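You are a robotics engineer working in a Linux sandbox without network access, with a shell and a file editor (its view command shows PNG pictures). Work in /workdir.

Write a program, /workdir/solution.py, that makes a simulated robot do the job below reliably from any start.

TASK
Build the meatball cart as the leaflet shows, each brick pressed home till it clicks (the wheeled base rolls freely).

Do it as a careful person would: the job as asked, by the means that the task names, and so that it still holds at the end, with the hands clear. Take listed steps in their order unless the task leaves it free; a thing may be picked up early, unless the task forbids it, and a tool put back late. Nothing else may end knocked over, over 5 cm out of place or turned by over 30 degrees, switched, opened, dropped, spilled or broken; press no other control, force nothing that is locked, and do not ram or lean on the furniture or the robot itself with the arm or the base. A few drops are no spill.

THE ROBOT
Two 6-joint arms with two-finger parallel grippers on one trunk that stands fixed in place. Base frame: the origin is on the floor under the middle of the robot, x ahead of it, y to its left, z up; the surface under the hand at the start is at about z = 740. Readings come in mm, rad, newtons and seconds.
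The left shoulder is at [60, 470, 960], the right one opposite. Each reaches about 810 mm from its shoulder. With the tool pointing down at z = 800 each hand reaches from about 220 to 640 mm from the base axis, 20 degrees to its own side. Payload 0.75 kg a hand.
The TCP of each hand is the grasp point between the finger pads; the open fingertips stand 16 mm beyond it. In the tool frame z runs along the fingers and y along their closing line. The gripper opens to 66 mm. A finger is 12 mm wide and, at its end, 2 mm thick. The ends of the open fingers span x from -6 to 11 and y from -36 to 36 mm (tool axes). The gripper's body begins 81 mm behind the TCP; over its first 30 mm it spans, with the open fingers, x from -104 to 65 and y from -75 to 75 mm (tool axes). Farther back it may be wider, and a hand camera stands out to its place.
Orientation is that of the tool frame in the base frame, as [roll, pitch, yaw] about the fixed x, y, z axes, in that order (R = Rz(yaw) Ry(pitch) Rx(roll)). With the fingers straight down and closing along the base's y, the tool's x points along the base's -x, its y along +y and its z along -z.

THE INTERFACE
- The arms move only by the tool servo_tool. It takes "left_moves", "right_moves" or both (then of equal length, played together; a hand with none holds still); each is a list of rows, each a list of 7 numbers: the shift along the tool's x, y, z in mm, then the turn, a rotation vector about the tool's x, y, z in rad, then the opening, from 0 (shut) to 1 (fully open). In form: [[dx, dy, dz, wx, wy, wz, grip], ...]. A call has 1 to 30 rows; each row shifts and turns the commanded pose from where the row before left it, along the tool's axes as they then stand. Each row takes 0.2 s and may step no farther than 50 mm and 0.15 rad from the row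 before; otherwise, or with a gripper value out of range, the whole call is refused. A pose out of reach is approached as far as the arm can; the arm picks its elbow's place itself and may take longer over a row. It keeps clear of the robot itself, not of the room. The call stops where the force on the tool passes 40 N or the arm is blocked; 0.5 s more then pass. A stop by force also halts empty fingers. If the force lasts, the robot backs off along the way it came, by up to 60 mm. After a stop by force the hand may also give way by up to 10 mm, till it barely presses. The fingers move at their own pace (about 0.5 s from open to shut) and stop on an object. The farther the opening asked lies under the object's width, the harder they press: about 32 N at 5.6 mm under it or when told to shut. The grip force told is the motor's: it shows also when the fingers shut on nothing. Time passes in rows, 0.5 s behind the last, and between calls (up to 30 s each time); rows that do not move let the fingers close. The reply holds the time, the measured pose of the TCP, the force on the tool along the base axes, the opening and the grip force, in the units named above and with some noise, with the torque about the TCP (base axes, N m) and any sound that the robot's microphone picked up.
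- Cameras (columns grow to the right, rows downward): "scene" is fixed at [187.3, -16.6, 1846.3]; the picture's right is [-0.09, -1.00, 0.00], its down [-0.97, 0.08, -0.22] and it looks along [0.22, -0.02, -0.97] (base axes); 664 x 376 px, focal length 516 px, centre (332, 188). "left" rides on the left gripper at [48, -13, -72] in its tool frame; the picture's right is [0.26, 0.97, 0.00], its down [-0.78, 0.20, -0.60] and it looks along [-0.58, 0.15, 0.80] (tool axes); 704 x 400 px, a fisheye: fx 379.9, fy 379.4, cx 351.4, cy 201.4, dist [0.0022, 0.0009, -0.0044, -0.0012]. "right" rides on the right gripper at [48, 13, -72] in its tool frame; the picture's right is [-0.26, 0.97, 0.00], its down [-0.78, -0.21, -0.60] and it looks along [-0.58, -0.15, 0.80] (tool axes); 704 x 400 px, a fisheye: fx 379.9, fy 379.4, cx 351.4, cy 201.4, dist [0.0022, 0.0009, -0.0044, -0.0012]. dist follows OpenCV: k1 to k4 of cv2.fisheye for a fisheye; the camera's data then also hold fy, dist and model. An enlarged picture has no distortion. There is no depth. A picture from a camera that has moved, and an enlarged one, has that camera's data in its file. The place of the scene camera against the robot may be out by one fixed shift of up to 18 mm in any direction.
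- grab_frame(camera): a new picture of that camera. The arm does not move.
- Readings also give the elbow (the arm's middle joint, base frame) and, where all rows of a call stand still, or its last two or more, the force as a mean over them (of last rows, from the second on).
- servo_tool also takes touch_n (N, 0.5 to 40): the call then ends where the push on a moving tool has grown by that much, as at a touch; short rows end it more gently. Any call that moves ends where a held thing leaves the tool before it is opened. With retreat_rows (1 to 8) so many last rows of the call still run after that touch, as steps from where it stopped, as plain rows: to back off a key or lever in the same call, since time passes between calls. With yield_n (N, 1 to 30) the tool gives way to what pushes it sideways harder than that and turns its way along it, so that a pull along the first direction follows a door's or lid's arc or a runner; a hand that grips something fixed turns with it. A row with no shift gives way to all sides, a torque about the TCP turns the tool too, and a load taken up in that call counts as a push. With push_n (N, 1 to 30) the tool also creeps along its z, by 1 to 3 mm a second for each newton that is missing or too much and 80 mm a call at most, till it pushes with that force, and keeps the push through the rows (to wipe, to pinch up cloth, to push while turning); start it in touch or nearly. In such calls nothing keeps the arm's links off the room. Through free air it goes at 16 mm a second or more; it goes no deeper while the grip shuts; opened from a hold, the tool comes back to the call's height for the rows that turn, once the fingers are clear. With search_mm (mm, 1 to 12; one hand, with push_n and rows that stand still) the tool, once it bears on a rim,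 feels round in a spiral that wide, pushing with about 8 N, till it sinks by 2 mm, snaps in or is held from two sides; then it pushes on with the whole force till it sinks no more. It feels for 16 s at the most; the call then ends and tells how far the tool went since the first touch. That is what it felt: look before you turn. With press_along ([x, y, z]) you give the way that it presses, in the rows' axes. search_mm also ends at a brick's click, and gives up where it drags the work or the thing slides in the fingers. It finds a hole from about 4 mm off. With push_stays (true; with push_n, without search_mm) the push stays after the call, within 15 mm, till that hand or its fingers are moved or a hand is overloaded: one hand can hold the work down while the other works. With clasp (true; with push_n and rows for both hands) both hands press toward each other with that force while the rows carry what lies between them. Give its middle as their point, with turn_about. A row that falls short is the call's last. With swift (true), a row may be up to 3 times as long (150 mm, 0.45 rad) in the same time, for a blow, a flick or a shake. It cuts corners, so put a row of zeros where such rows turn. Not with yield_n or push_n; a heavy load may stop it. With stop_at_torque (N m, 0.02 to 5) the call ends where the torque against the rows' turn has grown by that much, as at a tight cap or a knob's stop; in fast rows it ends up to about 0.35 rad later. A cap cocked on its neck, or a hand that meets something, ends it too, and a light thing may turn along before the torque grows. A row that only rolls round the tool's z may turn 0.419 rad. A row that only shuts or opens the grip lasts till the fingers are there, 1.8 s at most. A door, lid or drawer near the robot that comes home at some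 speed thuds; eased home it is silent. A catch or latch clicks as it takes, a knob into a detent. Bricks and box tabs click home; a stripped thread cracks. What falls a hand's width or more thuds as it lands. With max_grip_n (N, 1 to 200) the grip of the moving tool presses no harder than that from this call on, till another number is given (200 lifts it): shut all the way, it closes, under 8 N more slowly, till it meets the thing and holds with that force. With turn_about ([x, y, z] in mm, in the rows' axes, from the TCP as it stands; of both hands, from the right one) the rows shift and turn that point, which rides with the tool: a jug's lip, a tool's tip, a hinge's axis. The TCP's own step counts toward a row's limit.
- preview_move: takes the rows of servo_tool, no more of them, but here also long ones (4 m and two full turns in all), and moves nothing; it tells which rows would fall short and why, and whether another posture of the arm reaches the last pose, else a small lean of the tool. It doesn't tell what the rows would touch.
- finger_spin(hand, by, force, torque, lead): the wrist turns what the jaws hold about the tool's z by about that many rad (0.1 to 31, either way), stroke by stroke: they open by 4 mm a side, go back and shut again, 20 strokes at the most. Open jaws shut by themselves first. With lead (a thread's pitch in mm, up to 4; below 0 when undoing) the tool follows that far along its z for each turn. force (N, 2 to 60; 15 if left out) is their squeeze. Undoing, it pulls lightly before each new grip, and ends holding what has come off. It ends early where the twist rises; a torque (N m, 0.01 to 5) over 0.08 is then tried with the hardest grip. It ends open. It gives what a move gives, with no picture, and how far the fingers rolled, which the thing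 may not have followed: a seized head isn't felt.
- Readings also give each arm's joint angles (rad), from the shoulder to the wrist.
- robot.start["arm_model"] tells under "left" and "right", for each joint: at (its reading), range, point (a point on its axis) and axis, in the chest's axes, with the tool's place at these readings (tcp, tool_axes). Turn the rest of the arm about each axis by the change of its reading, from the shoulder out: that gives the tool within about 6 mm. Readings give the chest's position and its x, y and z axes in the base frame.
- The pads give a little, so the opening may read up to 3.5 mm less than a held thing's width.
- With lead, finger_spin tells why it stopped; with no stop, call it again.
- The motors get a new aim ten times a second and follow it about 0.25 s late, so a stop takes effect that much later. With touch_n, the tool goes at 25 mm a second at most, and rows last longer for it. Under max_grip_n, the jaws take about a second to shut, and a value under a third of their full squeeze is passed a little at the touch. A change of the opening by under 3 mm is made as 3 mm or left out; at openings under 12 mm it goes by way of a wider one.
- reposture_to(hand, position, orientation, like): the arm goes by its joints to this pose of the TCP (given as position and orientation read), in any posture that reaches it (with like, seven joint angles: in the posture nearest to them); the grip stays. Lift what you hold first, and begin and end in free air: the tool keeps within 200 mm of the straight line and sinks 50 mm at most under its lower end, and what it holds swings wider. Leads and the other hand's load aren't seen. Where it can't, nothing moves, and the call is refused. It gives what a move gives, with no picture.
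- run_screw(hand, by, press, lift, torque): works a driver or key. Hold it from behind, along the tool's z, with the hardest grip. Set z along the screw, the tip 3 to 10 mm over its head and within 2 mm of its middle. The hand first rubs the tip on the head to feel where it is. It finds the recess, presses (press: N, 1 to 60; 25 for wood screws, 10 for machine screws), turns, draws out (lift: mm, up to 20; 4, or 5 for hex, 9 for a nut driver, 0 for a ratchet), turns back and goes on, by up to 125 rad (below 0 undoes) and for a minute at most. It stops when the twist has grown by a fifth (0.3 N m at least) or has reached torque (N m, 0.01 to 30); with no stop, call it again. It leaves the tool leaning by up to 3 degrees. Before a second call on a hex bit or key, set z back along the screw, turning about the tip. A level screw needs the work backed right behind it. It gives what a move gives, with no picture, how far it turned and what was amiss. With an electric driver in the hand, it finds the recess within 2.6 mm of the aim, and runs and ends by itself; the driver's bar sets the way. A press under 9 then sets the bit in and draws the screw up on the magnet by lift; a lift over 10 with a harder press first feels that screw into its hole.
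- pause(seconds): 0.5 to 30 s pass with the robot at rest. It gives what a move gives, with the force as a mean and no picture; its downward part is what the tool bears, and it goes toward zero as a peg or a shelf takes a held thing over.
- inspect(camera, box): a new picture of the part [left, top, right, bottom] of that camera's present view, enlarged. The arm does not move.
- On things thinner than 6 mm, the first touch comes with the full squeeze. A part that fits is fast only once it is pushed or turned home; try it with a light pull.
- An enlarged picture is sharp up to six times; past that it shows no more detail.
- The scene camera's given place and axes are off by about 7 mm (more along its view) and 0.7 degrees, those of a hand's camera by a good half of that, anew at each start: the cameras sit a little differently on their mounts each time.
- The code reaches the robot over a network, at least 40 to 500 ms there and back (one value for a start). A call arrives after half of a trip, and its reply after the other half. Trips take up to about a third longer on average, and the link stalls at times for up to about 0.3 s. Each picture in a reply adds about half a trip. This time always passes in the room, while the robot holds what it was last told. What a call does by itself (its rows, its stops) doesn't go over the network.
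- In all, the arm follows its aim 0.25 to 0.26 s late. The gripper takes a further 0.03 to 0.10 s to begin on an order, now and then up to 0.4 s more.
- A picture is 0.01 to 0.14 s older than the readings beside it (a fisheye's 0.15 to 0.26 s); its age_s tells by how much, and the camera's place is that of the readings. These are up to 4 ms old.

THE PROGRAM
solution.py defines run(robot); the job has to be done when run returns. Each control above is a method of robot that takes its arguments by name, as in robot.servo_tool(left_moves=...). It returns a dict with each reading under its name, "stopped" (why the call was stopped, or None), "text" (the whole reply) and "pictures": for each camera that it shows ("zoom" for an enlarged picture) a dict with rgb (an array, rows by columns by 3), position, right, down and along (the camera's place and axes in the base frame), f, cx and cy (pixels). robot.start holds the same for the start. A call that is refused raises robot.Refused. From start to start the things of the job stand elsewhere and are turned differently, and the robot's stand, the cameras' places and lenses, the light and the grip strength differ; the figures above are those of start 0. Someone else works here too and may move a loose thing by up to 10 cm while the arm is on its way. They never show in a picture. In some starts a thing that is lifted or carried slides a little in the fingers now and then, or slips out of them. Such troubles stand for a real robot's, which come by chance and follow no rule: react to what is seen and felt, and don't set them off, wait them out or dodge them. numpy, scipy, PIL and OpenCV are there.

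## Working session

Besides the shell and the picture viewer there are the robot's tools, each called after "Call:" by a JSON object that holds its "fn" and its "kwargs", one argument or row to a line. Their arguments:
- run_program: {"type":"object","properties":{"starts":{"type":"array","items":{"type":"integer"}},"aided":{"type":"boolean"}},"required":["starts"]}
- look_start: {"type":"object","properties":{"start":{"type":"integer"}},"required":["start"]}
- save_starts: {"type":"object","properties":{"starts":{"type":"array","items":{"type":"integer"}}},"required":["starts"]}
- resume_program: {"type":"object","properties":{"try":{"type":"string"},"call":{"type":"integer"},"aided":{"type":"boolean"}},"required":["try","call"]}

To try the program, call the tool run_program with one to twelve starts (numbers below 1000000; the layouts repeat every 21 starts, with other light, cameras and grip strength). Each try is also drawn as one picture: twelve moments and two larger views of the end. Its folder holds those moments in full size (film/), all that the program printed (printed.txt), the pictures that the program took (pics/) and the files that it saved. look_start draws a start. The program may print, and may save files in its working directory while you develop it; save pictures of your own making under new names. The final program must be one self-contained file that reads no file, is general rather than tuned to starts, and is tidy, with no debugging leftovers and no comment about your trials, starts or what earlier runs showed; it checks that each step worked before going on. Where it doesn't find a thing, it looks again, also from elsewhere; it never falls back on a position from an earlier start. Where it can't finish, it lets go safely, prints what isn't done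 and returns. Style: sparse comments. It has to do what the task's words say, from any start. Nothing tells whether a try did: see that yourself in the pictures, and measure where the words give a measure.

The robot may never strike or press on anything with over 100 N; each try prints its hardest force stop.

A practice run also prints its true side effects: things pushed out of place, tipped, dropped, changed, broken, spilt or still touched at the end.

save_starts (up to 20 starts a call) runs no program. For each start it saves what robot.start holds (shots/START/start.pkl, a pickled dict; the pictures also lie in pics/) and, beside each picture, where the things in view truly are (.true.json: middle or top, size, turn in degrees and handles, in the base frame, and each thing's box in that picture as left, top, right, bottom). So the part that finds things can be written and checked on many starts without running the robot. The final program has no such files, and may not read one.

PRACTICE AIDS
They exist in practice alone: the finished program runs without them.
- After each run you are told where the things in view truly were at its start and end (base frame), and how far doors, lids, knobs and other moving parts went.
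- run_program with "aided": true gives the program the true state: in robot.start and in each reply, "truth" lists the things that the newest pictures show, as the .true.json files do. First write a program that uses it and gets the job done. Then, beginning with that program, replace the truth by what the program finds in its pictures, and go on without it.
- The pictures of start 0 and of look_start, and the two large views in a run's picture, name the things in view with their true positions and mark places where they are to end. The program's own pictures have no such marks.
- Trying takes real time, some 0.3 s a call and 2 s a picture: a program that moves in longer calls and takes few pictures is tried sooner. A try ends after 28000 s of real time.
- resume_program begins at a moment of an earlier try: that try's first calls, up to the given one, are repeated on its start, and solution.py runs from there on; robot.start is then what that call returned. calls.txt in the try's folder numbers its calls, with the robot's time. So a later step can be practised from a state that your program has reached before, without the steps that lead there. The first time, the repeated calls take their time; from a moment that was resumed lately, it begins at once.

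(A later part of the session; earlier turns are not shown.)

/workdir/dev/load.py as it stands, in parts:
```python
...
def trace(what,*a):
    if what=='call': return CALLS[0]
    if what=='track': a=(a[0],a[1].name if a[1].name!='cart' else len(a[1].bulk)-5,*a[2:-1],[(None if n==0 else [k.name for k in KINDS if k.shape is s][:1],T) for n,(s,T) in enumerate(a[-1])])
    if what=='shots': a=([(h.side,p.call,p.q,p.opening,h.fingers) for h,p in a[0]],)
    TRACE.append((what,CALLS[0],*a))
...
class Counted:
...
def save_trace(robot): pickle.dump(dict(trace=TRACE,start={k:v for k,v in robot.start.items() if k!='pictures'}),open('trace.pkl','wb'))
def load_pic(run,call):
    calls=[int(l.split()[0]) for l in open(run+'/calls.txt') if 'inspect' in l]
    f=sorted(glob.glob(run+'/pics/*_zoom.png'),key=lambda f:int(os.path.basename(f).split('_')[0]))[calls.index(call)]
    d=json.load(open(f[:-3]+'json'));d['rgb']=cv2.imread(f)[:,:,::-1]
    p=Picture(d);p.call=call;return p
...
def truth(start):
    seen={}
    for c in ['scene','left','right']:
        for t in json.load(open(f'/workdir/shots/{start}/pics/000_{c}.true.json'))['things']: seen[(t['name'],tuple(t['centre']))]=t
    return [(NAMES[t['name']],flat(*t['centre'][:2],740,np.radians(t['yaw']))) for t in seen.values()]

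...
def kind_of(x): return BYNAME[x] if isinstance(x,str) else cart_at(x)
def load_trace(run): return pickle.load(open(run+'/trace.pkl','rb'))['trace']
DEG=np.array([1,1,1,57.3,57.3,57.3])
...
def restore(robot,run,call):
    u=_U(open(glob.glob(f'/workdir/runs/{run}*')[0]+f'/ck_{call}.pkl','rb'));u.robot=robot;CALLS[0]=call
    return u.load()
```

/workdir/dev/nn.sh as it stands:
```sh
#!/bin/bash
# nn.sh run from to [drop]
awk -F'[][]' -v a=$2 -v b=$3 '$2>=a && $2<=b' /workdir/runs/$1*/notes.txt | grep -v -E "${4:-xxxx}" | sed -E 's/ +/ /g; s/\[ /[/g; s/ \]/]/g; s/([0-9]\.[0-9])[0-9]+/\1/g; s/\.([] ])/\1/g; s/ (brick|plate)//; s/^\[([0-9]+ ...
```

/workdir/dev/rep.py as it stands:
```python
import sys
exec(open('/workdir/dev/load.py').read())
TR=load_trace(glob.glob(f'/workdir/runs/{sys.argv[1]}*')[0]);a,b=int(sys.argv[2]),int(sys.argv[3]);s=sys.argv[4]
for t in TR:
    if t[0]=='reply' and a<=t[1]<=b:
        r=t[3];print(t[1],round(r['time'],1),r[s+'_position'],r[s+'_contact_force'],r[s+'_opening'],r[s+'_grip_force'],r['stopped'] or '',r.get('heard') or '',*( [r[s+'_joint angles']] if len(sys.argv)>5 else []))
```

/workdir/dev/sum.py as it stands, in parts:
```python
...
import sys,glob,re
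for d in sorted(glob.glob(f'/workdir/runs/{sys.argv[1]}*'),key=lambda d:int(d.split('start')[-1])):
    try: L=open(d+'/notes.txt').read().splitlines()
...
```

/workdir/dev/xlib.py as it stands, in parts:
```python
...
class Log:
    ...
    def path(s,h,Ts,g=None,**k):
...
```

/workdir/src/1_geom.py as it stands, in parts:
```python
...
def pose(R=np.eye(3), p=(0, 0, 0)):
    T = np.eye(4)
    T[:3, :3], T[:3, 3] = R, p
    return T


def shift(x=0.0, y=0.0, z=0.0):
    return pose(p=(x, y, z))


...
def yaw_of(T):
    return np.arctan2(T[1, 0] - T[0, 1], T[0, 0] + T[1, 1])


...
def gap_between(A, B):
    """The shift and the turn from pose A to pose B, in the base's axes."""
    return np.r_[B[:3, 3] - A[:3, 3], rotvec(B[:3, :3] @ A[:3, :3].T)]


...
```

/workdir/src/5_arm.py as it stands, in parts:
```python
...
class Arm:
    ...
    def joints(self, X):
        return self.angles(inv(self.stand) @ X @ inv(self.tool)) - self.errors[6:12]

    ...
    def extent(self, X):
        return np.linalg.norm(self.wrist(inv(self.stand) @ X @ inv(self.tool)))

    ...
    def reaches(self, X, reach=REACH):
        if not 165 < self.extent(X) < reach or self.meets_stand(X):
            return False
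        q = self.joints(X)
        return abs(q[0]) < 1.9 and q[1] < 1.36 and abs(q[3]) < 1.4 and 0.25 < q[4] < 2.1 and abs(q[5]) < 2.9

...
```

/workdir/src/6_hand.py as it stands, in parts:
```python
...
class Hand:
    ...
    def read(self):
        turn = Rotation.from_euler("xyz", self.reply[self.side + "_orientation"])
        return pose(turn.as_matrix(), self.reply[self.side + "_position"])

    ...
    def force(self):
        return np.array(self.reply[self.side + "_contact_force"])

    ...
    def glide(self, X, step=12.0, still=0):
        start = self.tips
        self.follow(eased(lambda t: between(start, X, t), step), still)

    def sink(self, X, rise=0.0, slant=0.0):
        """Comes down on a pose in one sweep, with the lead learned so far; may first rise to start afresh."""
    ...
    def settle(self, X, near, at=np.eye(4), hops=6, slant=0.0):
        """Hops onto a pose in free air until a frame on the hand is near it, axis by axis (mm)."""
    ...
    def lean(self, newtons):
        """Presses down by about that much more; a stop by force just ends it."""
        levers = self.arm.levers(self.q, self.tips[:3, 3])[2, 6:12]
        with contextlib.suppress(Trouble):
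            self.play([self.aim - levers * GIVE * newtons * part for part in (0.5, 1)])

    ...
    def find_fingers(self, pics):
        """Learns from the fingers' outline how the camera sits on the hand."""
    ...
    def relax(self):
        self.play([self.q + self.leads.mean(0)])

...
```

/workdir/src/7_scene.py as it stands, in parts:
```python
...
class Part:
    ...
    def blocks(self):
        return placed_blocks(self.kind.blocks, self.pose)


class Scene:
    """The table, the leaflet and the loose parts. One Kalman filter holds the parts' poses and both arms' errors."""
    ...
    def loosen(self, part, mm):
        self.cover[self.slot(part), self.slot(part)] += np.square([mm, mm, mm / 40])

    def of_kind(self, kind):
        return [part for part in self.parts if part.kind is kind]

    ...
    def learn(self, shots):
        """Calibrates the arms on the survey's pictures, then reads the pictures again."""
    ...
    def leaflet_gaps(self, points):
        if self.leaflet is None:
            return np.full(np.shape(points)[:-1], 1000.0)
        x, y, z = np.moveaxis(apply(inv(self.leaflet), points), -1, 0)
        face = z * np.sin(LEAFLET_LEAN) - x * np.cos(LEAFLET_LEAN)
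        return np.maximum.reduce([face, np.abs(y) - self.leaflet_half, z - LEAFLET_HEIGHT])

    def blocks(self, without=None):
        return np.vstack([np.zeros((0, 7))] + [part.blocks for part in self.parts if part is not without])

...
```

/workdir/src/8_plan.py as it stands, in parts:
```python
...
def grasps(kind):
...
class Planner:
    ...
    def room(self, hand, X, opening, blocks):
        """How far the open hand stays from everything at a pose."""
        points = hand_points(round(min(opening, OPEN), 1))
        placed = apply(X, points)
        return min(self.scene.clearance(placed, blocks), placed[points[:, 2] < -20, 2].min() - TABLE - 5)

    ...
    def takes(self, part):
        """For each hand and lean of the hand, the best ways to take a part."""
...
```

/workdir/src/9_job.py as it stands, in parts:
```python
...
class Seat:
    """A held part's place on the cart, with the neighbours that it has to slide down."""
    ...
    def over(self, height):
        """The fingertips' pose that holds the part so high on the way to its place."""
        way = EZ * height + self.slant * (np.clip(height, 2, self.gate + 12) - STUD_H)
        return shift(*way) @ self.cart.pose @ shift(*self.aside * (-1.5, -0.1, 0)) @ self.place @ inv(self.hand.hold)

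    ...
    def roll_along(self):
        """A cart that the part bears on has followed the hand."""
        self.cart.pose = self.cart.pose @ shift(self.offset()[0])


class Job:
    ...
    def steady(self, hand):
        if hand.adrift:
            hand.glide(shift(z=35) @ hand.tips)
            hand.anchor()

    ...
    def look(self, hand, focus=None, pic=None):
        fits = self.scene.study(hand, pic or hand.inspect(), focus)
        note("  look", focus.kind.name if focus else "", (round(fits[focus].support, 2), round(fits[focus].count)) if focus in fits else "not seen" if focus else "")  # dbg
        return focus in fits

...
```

```bash
cd /workdir; grep -B6 -A2 "click, click" runs/02*/notes.txt | grep -v -E "held|look" | cut -c1-150; for s in 0 3 5 8; do echo -n "s$s clicks: "; grep -o "click" runs/025_start$s/notes.txt | wc -l; done; dev/nn.sh 025_start8 443 520 "held|look|  at |shut|pick|put|down"; cat shots/0/pics/000_scene.true.json | head -c 500
```

```text
runs/025_start8/notes.txt-[488]   thread 1 [ 1.77  1.14 14.27 -0.02 -0.08 -0.1 ] [2. 0. 4.]
runs/025_start8/notes.txt:[491] heard click, click
runs/025_start8/notes.txt-[491]   land 0 [-0.44  0.55  2.54] 8.6 -> [-2.31  0.86 -0.35] 12.3 CLICK
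s0 clicks: 19
s3 clicks: 19
s5 clicks: 19
s8 clicks: 20
443 heard click
443 land 3 [-2.3 0.0 3.0] 4.3 -> [-3.5 0.0 -0.4] 10.7 CLICK
447 DONE 11 brown 1x1 round cpu 100
454 mount window frame gate 19.2 [-1 0 0] roll -1.0
463 thread 2 [-1.8 -1.7 14.1 -0.0 0.2 0.3] [-9 -1 2]
468 heard click
468 land 0 [3.4 1.3 3.9] 7.1 -> [3.8 0.9 -0.6] 17.7 CLICK
472 DONE 12 window frame cpu 102
480 mount window frame gate 19.2 [1 0 0] roll -1.2
488 thread 1 [1.7 1.1 14.2 -0.0 -0.0 -0.1] [2 0 4]
491 heard click, click
491 land 0 [-0.4 0.5 2.5] 8.6 -> [-2.3 0.8 -0.3] 12.3 CLICK
495 DONE 13 window frame cpu 105
518 mount red 2x8 gate 4.3 [0 0 0] roll 0.4
{"time_s": 0.0, "things": [{"name": "dark grey wheeled base", "centre": [520.0, -4.0, 758.0], "size": [128.0, 90.0, 36.0], "yaw": 179.0, "tilt": 0, "foot_top_z": [740.0, 776.0], "box": [302, 125, 335, 184]}, {"name": "blue two-by-four brick", "centre": [307.0, -173.0, 752.0], "size": [64.0, 32.0, 23.0], "yaw": -87.0, "tilt": 0, "foot_top_z": [740.0, 763.0], "box": [389, 236, 422, 255]}, {"name": "blue two-by-four brick", "centre": [415.0, 317.0, 752.0], "size": [64.0, 32.0, 23.0], "yaw": -3.0, "
```

```bash
cd /workdir; ls runs/025_start8 | grep ck_4; cat > solution.py <<'E'
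exec(open('/workdir/dev/load.py').read())
def run(robot):
    print(robot.start['text'][-400:])
    R=Counted(robot);J,x=restore(R,'025_start8',420);CALLS[0]=433
    h,cart=x['hand'],x['cart'];h.reply=robot.start
    h.aim=[t for t in load_trace('/workdir/runs/025_start8') if t[0]=='step' and t[1]==433][0][3]
    S=Seat(h,cart,x['place']);S.roll_along()
    h.relax();h.glide(S.over(40),8,still=1);J.look(h,cart)
    def press(i,j,fmax):
        X=lambda z: cart.pose@shift((i-3.5)*16,(j-1.5)*16,DECK+4*PLATE+z)@pose(x['place'][:3,:3])@inv(h.hold)
        h.glide(X(40),8,still=1);J.look(h,cart);h.glide(X(10),8);h.settle(X(7),(1,1,1.5),h.hold,3);h.sink(X(3.5))
        out=[]
        for n in range(16):
            out.append(f"{h.force[2]:.0f}{'('+str(h.reply['heard'])+')' if h.reply.get('heard') else ''}")
            if h.force[2]>fmax or h.reply['stopped']: break
            h.lean(2.5)
        print(CALLS[0],(i,j),gap_between(X(0),h.tips)[:3],' '.join(out))
        cart.pose=cart.pose@shift((inv(cart.pose)@h.tips)[0,3]-(inv(cart.pose)@X(0))[0,3])
        h.relax();h.glide(shift(z=36)@h.tips,8,still=1);J.scene.loosen(cart,3);J.steady(h);J.look(h,cart)
    try:
        for k in range(2):
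            press(7,2.5,22);press(5.25,3.1,22)
        press(1.8,3.2,22);press(0,2.5,22);press(7,2.5,22)
    finally: save_trace(robot)
E
```

```text
ck_412.pkl
ck_420.pkl
ck_447.pkl
ck_454.pkl
ck_472.pkl
ck_480.pkl
ck_495.pkl
```

Call:
{"fn": "resume_program", "kwargs": {
  "try": "025_start8",
  "call": 433
}}

```text
start 8: the program crashed; ended at 898 s after 53 calls; force stops 0; side effects: gerobak is still touched; picture: runs/026_start8/film.png
truly, at the start (base frame, mm): dark grey wheeled base middle [626.0, 296.0, 758.0], turned 78.0 degrees; blue two-by-four brick middle [298.0, -9.0, 752.0], turned 27.0 degrees; blue two-by-four brick middle [462.0, 371.0, 752.0], turned -13.0 degrees; white one-by-four brick middle [394.0, 139.0, 752.0], turned -145.0 degrees; light green round brick middle [421.0, -251.0, 752.0], turned -50.0 degrees; yellow three-by-four building plate middle [290.0, -94.0, 745.0], turned -47.0 degrees; yellow three-by-four building plate middle [505.0, 104.0, 745.0], turned 37.0 degrees; grey round brick middle [369.0, -348.0, 752.0], turned -105.0 degrees; black two-by-two building plate middle [409.0, 64.0, 745.0], turned -45.0 degrees; orange two-by-two brick middle [492.0, 33.0, 752.0], turned -176.0 degrees; white round brick middle [606.0, -41.0, 752.0], turned 0.0 degrees; red round brick middle [531.0, 325.0, 752.0], turned 76.0 degrees; brown round brick middle [339.0, 415.0, 752.0], turned -44.0 degrees; white one-by-four window frame middle [474.0, 178.0, 761.0], turned -169.0 degrees; white one-by-four window frame middle [392.0, -23.0, 761.0], turned -54.0 degrees; red two-by-eight building plate middle [487.0, -108.0, 745.0], turned 121.0 degrees
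truly, at the end (base frame, mm): dark grey wheeled base middle [397.0, 529.0, 758.0], turned -23.0 degrees; blue two-by-four brick middle [441.0, 510.0, 784.0], turned 67.0 degrees; blue two-by-four brick middle [353.0, 548.0, 784.0], turned 67.0 degrees; white one-by-four brick middle [387.0, 507.0, 784.0], turned 157.0 degrees; light green round brick middle [403.0, 544.0, 784.0], turned 67.0 degrees; yellow three-by-four building plate middle [433.0, 513.0, 797.0], turned 67.0 degrees; yellow three-by-four building plate middle [360.0, 545.0, 796.0], turned 67.0 degrees; grey round brick middle [403.0, 544.0, 803.0], turned -23.0 degrees; black two-by-two building plate middle [403.0, 544.0, 816.0], turned -23.0 degrees; orange two-by-two brick middle [367.0, 542.0, 809.0], turned -113.0 degrees; white round brick middle [420.0, 502.0, 810.0], turned 67.0 degrees; red round brick middle [365.0, 517.0, 809.0], turned -13.0 degrees; brown round brick middle [478.0, 505.0, 804.0], turned -65.0 degrees; white one-by-four window frame middle [474.0, 178.0, 761.0], turned -169.0 degrees; white one-by-four window frame middle [392.0, -23.0, 761.0], turned -54.0 degrees; red two-by-eight building plate middle [487.0, -108.0, 745.0], turned 121.0 degrees
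force: [0.0, -0.4, -0.2]
right_wrist_torque: [0.03, 0.04, -0.04]
right_opening: 38.1
right_grip_force: 0.0
right_joint angles: [-0.295, 0.225, 0.0, 1.293, -0.045, 2.058, 0.03]
right_elbow: [180.1, -506.0, 1238.9]
left joints allow a turn about the tool's z of: [2.618, -3.491]
chest position: [-0.2, 0.0, 960.0]
chest axes: [[1.0, 0.0, 0.0002], [0.0, 1.0, 0.0002], [-0.0002, -0.0002, 1.0]]
heard: pop
459 (7, 2.5) [-32.07  -0.6  -47.72] 6 7 13 14 17(click) 20 3 3 3 2 4 4 4 3 3 4
484 (5.25, 3.1) [-28.83  -3.34 -39.04] 4 4 4 3 2 2 3 4 3 4 4 4 3 4 4 4
Traceback (most recent call last):
  File "solution.py", line 22, in run
    press(7,2.5,22);press(5.25,3.1,22)
                    ~~~~~^^^^^^^^^^^^^
  File "solution.py", line 19, in press
    h.relax();h.glide(shift(z=36)@h.tips,8,still=1);J.scene.loosen(cart,3);J.steady(h);J.look(h,cart)
                                                    ~~~~~~~~~~~~~~^^^^^^^^
  File "/workdir/src/7_scene.py", line 62, in loosen
    self.cover[self.slot(part), self.slot(part)] += np.square([mm, mm, mm / 40])
               ~~~~~~~~~^^^^^^
  File "/workdir/src/7_scene.py", line 49, in slot
    return 2 * len(ERRORS) + 3 * self.parts.index(owner) + np.arange(3)
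                                 ~~~~~~~~~~~~~~~~^^^^^^^
ValueError: <<run_path>.Part object at 0x7f3e8a387570> is not in list
```

```bash
cd /workdir; dev/nn.sh 026_start8 400 500 "held"; python3 dev/rep.py 026_start8 441 452 left | cut -c1-90; python3 dev/show.py 026_start8 436,438 g 2>&1 | tail -1; grep inspect runs/026_start8/calls.txt | tail -8; ls runs/026_start8/pics | tail -8
```

```text
436 look cart (0.7, 249)
438 look cart (0.8, 201)
447 heard click
462 weak 0.0 0.4 11
462 gone: cart [469 500] 462
462 look cart not seen
464 look cart not seen
441 845.6 [561.9, 473.0, 829.2] [-2.9, 0.1, 4.1] 14.4 28.6  
442 847.8 [562.6, 474.3, 831.0] [2.5, -1.0, 4.6] 14.4 29.3  
443 848.8 [562.3, 474.3, 827.0] [-3.8, -0.9, 5.6] 14.4 28.9  
444 849.8 [562.8, 474.1, 826.8] [-10.3, 0.3, 7.0] 14.4 29.1  
445 850.8 [565.0, 473.7, 826.7] [9.4, -0.5, 13.4] 14.4 29.0  
446 851.8 [564.1, 474.1, 826.5] [2.3, 0.1, 14.5] 14.4 28.9  
447 852.8 [564.0, 474.3, 826.2] [-6.7, 0.4, 16.6] 14.4 28.7  click
448 853.8 [563.8, 474.5, 826.0] [-3.3, 0.2, 19.5] 14.4 29.3  
449 854.8 [553.5, 475.9, 805.4] [0.3, 0.5, 3.4] 14.4 28.8  
450 855.8 [550.8, 476.0, 801.6] [1.0, -0.5, 3.1] 14.4 29.0  
451 856.8 [548.9, 475.8, 798.0] [2.4, 0.2, 2.9] 14.4 29.4  
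452 857.8 [545.2, 475.8, 793.8] [-8.4, -1.0, 2.4] 14.4 29.2  
IndexError: list index out of range
420 807.0 s inspect
422 812.3 s inspect
424 814.7 s inspect
428 822.3 s inspect
436 836.6 s inspect
438 839.1 s inspect
462 867.9 s inspect
464 871.4 s inspect
487_zoom.json
487_zoom.png
490_zoom.json
490_zoom.png
514_zoom.json
514_zoom.png
516_zoom.json
516_zoom.png
```

```bash
cd /workdir; cat > dev/clk.py <<'E'
import sys
exec(open('/workdir/dev/load.py').read())
for d in sorted(glob.glob(f'/workdir/runs/{sys.argv[1]}*')):
    if not os.path.exists(d+'/trace.pkl'): continue
    TR=[t for t in load_trace(d) if t[0]=='reply'];out=[]
    done=[(int(l[1:l.index(']')]),l.split()[2]) for l in open(d+'/notes.txt') if 'DONE' in l]
    for a,t in zip(TR,TR[1:]):
        r=t[3]
        if r.get('heard'):
            s=max(('left','right'),key=lambda s:r[s+'_contact_force'][2])
            n=next((n for c,n in done if c>=t[1]),'?')
            out.append(f"{n}:{a[3][s+'_contact_force'][2]:.0f}-{r[s+'_contact_force'][2]:.0f}{'' if r['heard']=='click' else '('+r['heard']+')'}{'T' if r[s+'_opening']<2 else ''}")
    print(d[-6:],' '.join(out))
E
python3 dev/clk.py 025; dev/nn.sh 025_start4 120 190 "look|  at |held"
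```

```text
start0 0:20-26 1:16-20 2:10-18 3:9-12 4:30-36T 5:-0-0 6:12-20 7:12-17 8:9-12 9:8-12 10:5-9 11:11-15 12:8-11 13:12-17 14:5-12T 15:10-11 16:26-32 17:23-31 18:3-8(pop) 18:8-12
start1 0:16-26 1:21-26
start3 0:21-26 1:14-20 2:10-19 3:12-19 4:19-26(pop)T 4:26-34T 5:28-37T 6:11-18 7:9-12 8:8-11 9:11-18 10:5-10 11:7-10 12:12-15 13:8-12 14:13-17 15:12-17 16:12-15 17:21-23 18:10-18
start4 0:21-26
start5 0:23-26 1:16-18 2:10-15 3:9-19 4:26-32T 5:27-32 6:11-17 7:12-17 8:7-11 9:11-16 10:8-12 11:9-16T 12:7-9 13:6-12 14:7-10 15:12-14 16:32-36 17:22-32 18:12-20
start6 0:20-24
start8 0:15-21 1:19-24 2:9-10 3:10-19 4:25-32T 5:10-16T 6:25-32 7:11-18 8:8-11 9:10-13 10:6-7 11:8-10(pop) 11:4-11 12:15-18 13:9-12(click, click) 14:11-16 15:12-18 16:11-16 17:29-36 18:13-16
123 shut 30.3 33.2
125 mount blue 2x4 gate 4.3 [0 0 0] roll 1.0
137 land 2 [-0.3 -1.2 4.1] 12.6 -> [-2.2 -1.1 3.9] 28.8 
138 seen [1.3 -1.0 4.5 -0.0 0.4 0.2] 0.7 52
141 seen [-2.8 1.6 2.8 0.3 0.0 0.0] 0.5 57
147 hard [-2.7 0.2 3.9] 38.2 
151 weak 0.4 1.0 198
159 thumb [6.2 -1.2 8.8] [3.5 -1.6 0.9] 
162 weak 0.3 1.0 177
169 thumb [-2.7 2.1 -4.5] [0.9 -0.8 3.9] 
172 weak 0.2 0.9 98
176 thumb [-2.1 2.5 -4.4] [3.3 -1.9 4.9] 
179 weak 0.2 0.9 85
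179 DONE 1 blue 2x4 cpu 61
179 pick white 1x4 left [259 16] cost 2 tilt -0.0 off 0 z 9.7 open 29.6
184 shut 14.3 33.0
186 mount white 1x4 gate 19.2 [0 0 0] roll -0.3
188 weak 0.2 0.9 37
188 TROUBLE the cart is not where it was
188 put white 1x4 [340 70]
```

```bash
cd /workdir; dmesg 2>/dev/null | tail -3; free -m | head -2; dev/nn.sh 025_start1 140 176 "look|  at |held"; echo; dev/nn.sh 025_start6 36 127 "look|  at |held|shut|down|no way"; dev/nn.sh 025_start0 500 580 "look|  at |held|shut|down|pick|put" | tail -9;  dev/nn.sh 025_start0 270 292 "look|  at |held|shut|down|pick|put"
```

```text
               total        used        free      shared  buff/cache   available
Mem:            3984         344        3604          13         260        3639
140 DONE 1 blue 2x4 cpu 55
140 pick white 1x4 left [453 261] cost 2 tilt -0.0 off 0 z 9.7 open 29.6
144 shut 14.5 23.9
146 mount white 1x4 gate 19.2 [0 0 0] roll 0.4
154 thread 1 [-0.0 0.3 14.6 0.1 0.0 0.0] [0 -0 3]
157 land 1 [-6.8 -1.1 10.3] 25.3 -> [-6.8 -1.1 10.3] 25.3 
158 SLID [-1.7 -0.1 -1.2 0.2 -12.3 -0.7]
158 seen [-4.3 -0.5 7.1 -0.0 0.2 -0.1] 0.2 49
161 SLID [-0.7 0.0 0.1 0.1 -6.0 -0.0]
161 seen [-1.5 -0.1 6.5 -0.1 0.2 -0.0] 0.2 49
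164 land 1 [-4.8 -1.0 9.7] 26.4 -> [-4.8 -1.0 9.7] 26.4 
165 SLID [-0.8 0.1 -0.9 0.1 -14.1 0.2]
165 seen [-0.7 0.0 5.4 0.2 0.2 -0.5] 0.2 54
168 SLID [-0.4 0.0 0.2 -0.7 -7.5 0.4]
168 seen [2.0 -2.7 4.2 0.8 0.2 0.3] 0.2 64
171 land 1 [-2.2 -0.5 11.0] 24.7 -> [-2.2 -0.5 11.0] 24.7 
172 SLID [-0.4 0.0 0.4 -0.1 -13.9 0.0]
172 seen [1.1 -0.4 2.8 0.5 0.1 0.2] 0.3 74
175 SLID [-0.3 -0.0 0.3 -0.3 -13.0 0.6]
175 seen [2.4 -0.2 3.0 0.9 0.2 -0.3] 0.2 82

36 fingers right [0.9, 0.9, 0.9, 0.9] [3.1 3.9 -7.4] [0.0 0.0 0.0]
36 black 2x2 [749 107] 13 {'black 2x2': 0.2} -> dropped
36 grey round [713 108] 13 {'grey roun': 0.3} -> dropped
36 red 1x1 round [568 336] 0 {'red 1x1 r': 0.3} -> dropped
36 red sloped [533 -251] 13 {'red slope': 0.2} -> dropped
36 missing []
36 pick window frame left [440 386] cost 2 tilt -0.0 off 0 z 25.4 open 29.6
42 put window frame [440 130]
49 pick red sloped left [581 323] cost 7 tilt -0.0 off 0 z 6.2 open 45.6
56 put red sloped [390 60]
63 pick wheeled base left [690 156] cost 49 tilt -0.7 off 3.8 z 35.5 open 39.0
74 put wheeled base [480 380]
76 SLID [1.3 0.0 1.3 -0.8 -1.9 -0.4]
81 pick blue 2x4 right [635 -548] cost 30 tilt -0.0 off 0 z 6.2 open 45.6
87 put blue 2x4 [390 -30]
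94 pick blue 2x4 left [389 -29] cost 8 tilt -0.1 off 0 z 9.7 open 45.6
101 mount blue 2x4 gate 4.3 [0 0 0] roll 1.3
110 land 0 [2.9 -0.7 4.2] 10.8 -> [3.7 -0.2 4.1] 29.4 
111 seen [0.4 -0.9 4.0 0.0 0.0 0.0] 0.8 139
114 seen [4.0 0.9 5.0 0.1 -0.0 -0.1] 0.2 38
122 heard click
122 land 3 [2.5 -0.7 3.4] 9.3 -> [0.2 -0.4 0.3] 23.5 CLICK
126 gone: white 1x4 [566 63] 126
126 DONE 0 blue 2x4 cpu 55
527 heard click
527 land 0 [1.1 -0.2 2.9] 7.5 -> [2.6 0.0 -0.2] 10.7 CLICK
531 DONE 12 window frame cpu 113
553 mount window frame gate 19.2 [1 0 0] roll -1.1
561 thread 1 [1.6 1.7 14.4 -0.0 -0.0 0.0] [-8 2 2]
565 heard click
565 land 0 [-4.6 0.3 3.2] 7.3 -> [-5.0 0.1 -0.2] 16.7 CLICK
569 DONE 13 window frame cpu 116
575 mount red 2x8 gate 4.3 [0 0 0] roll 0.4
277 mount yellow 3x4 gate 4.3 [0 0 0] roll -1.1
286 land 1 [-1.9 0.3 3.2] 10.7 -> [-2.2 0.6 2.8] 22.5 
287 seen [-0.1 -0.1 3.1 0.5 0.2 -0.1] 0.7 90
290 hard [3.9 0.4 -0.1] 36.2 
291 heard click
```

```bash
cd /workdir; cat > dev/t27.py <<'E'
exec(open('/workdir/dev/load.py').read())
J,x=restore(None,'025_start6',126);P=J.planner;S=J.scene
print(J.hands[0].arm.lengths)
part=S.of_kind(BLUE)[0];print(part.pose[:2,3],np.degrees(yaw_of(part.pose)),'leaflet gap',S.leaflet_gaps(part.pose[:3,3]))
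for h in J.hands:
    R=sorted((h.arm.extent(part.pose@g.pose),n) for n,g in enumerate(grasps(BLUE)))[:4]
    for e,n in R:
        g=grasps(BLUE)[n];X=part.pose@g.pose
        print(h.side,round(e),g.tilt,g.offset,g.width,h.arm.joints(X),h.arm.reaches(X),round(h.arm.extent(shift(z=45)@X)),P.room(h,X,g.width+5,S.blocks(without=part)).round(1))
print(len(P.takes(part)),[(m.hand.side,round(m.cost)) for m in P.takes(part)])
E
python3 dev/t27.py; cat > dev/t28.py <<'E'
exec(open('/workdir/dev/load.py').read())
import resource
class R:
    start=pickle.load(open('/workdir/shots/7/start.pkl','rb'))
print(resource.getrusage(0).ru_maxrss/1e3)
TR=load_trace('/workdir/runs/025_start6');J,x=restore(None,'025_start6',126)
shots=[]
for side,call,q,op,f in [t for t in TR if t[0]=='shots'][0][2]:
    h=J.hands[side=='right'];p=load_pic('/workdir/runs/025_start6',call);p.q,p.opening=q,op;h.load=None;shots.append((h,p))
print(resource.getrusage(0).ru_maxrss/1e3)
J.hands[0].find_fingers([p for h,p in shots[:8]]);J.hands[1].find_fingers([p for h,p in shots[8:]]);print(resource.getrusage(0).ru_maxrss/1e3)
S=Scene(J.hands);S.learn(shots);print(resource.getrusage(0).ru_maxrss/1e3,time.process_time())
E
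cd /tmp && python3 /workdir/dev/t28.py
```

```text
[305.858431304419, 299.9242737758983, 199.72566184644376]
[644.34  32.55] 55.151296791121915 leaflet gap 137.88192915474616
left 579 0.76 6 63.6 [-0.64  1.36  0.62  0.06  0.47  3.1 ] False 576 0.6
left 579 0.76 6 63.6 [-0.64  1.37  0.61  0.06  0.47  3.1 ] False 576 -2.4
left 579 0.76 6 63.6 [-0.64  1.37  0.61  0.06  0.46  3.1 ] False 576 -5.9
left 581 0.76 4 63.6 [-0.64  1.37  0.59  0.06  0.48  3.1 ] False 578 0.6
right 608 0.76 20 31.6 [ 0.67  1.67 -0.01  0.26  0.77  2.7 ] False 605 0.6
right 608 0.76 20 31.6 [ 0.67  1.67 -0.01  0.27  0.77  2.7 ] False 606 -2.4
right 608 0.76 20 31.6 [ 0.67  1.68 -0.01  0.27  0.76  2.69] False 606 -5.9
right 614 -0.76 -20 31.6 [ 0.67  1.65 -0.01  0.26  0.79 -0.44] False 612 16.8
0 []
100.032
127.56
590.64
594.684 31.920163572
```

```bash
cd /workdir; cat > dev/t29.py <<'E'
exec(open('/workdir/dev/load.py').read())
for s in range(20):
    o=[]
    for k,W in truth(s):
        r=min(np.hypot(W[0,3]-60,W[1,3]-y) for y in(470,-470))
        if r>680 or r<215: o.append(f'{k.name[:9]}:{r:.0f}')
    if o: print(s,*o)
E
python3 dev/t29.py;  dev/nn.sh 025_start0 575 605 "look|  at |shut|down|pick|put";python3 dev/rep.py 025_start0 582 590 right | cut -c1-90; dev/nn.sh 025_start5 528 575 "look|  at |shut|down|pick|put|held";  dev/nn.sh 025_start8 245 275 "look|  at |shut|down|pick|put|held"
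```

```text
0 yellow 3x:194
2 orange 2x:687
5 white rou:698
6 wheeled b:695 blue 2x4 :721
8 white rou:694
10 blue 2x4 :704
11 red 2x8 p:697
13 blue 2x4 :179 grey roun:682 orange 2x:191
16 yellow 3x:683 white rou:717
18 window fr:209
19 window fr:212
575 held 0.8 211 [-0.3 -0.0 -0.1 -0.2 -0.2 -0.0] | slid 0.8 
575 mount red 2x8 gate 4.3 [0 0 0] roll 0.4
577 held 0.8 210 [-0.4 -0.0 0 -0.1 -0.5 0.0] | slid 0.8 
579 held 0.8 209 [-0.4 -0.0 -0.0 -0.1 -0.5 0.0] | slid 0.8 
583 land 0 [-2.2 0.6 3.2] 7.7 -> [-2.1 0.6 1.2] 21.1 
584 held 0.7 203 [-0.3 -0.0 -0.5 -0.2 -2 -0.0] | slid 0.7 
584 seen [-0.3 0.1 2.0 0.1 1.4 -0.6] 0.7 122
586 hard [4.2 0.6 -3.8] 25.8 
595 heard click
595 thumb [-0.7 -0.1 0.3] [4.4 -1.7 11.9] CLICK
598 DONE 14 red 2x8 cpu 118
605 held 0.8 113 [-0.6 -0.0 -0.1 0.0 -0.5 0.2] | slid 0.8 
582 1121.8 [458.3, -630.8, 855.2] [2.3, -1.4, 12.4] 30.7 32.3  
583 1122.9 [458.0, -630.5, 855.0] [4.2, -2.5, 21.1] 30.7 31.9  
585 1124.7 [457.8, -630.1, 855.0] [2.9, -1.3, 26.3] 30.7 31.9  
586 1125.9 [455.3, -627.8, 849.4] [2.9, -1.0, 25.8] 31.4 32.5  
587 1126.8 [454.6, -626.8, 847.8] [-8.1, 3.5, -2.9] 30.3 32.3  
588 1128.8 [454.9, -627.1, 847.7] [-0.4, 0.7, -0.6] 35.5 0.0  
589 1131.0 [455.3, -626.8, 875.8] [0.7, -0.1, -8.1] 35.5 0.1  
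534 thread 2 [-4.0 -1.4 15.1 -0.0 -0.0 0.1] [-6 6 4]
539 heard click
539 land 1 [2.2 0.3 2.2] 5.6 -> [3.6 0.4 -0.5] 11.8 CLICK
543 DONE 10 red 1x1 round cpu 106
545 TROUBLE the brown 1x1 round needs another grip
554 mount brown 1x1 round gate 19.2 [1 0 0] roll 0.3
556 SLID [0.0 0.1 2.5 -0.2 -1.5 -0.0]
558 SLID [-0.4 0.3 1.3 -0.0 3.7 -0.0]
564 thread 3 [0.8 2.6 15.6 0.0 -0.0 -0.1] [1 -1 5]
567 land 0 [-1.1 -0.0 2.1] 8.6 -> [0.1 0 1.9] 11.5 
568 seen [0.8 -0.3 2.0 0.3 -0.1 -0.1] 0.6 188
571 hard [-3.8 -0.3 -2.3] 25.7 
247 heard click
247 thumb [2.5 -0.4 4.1] [1.6 -0.6 15.5] CLICK
250 DONE 5 yellow 3x4 cpu 69
273 mount grey round gate 6.4 [0 0 0] roll 0.4
```

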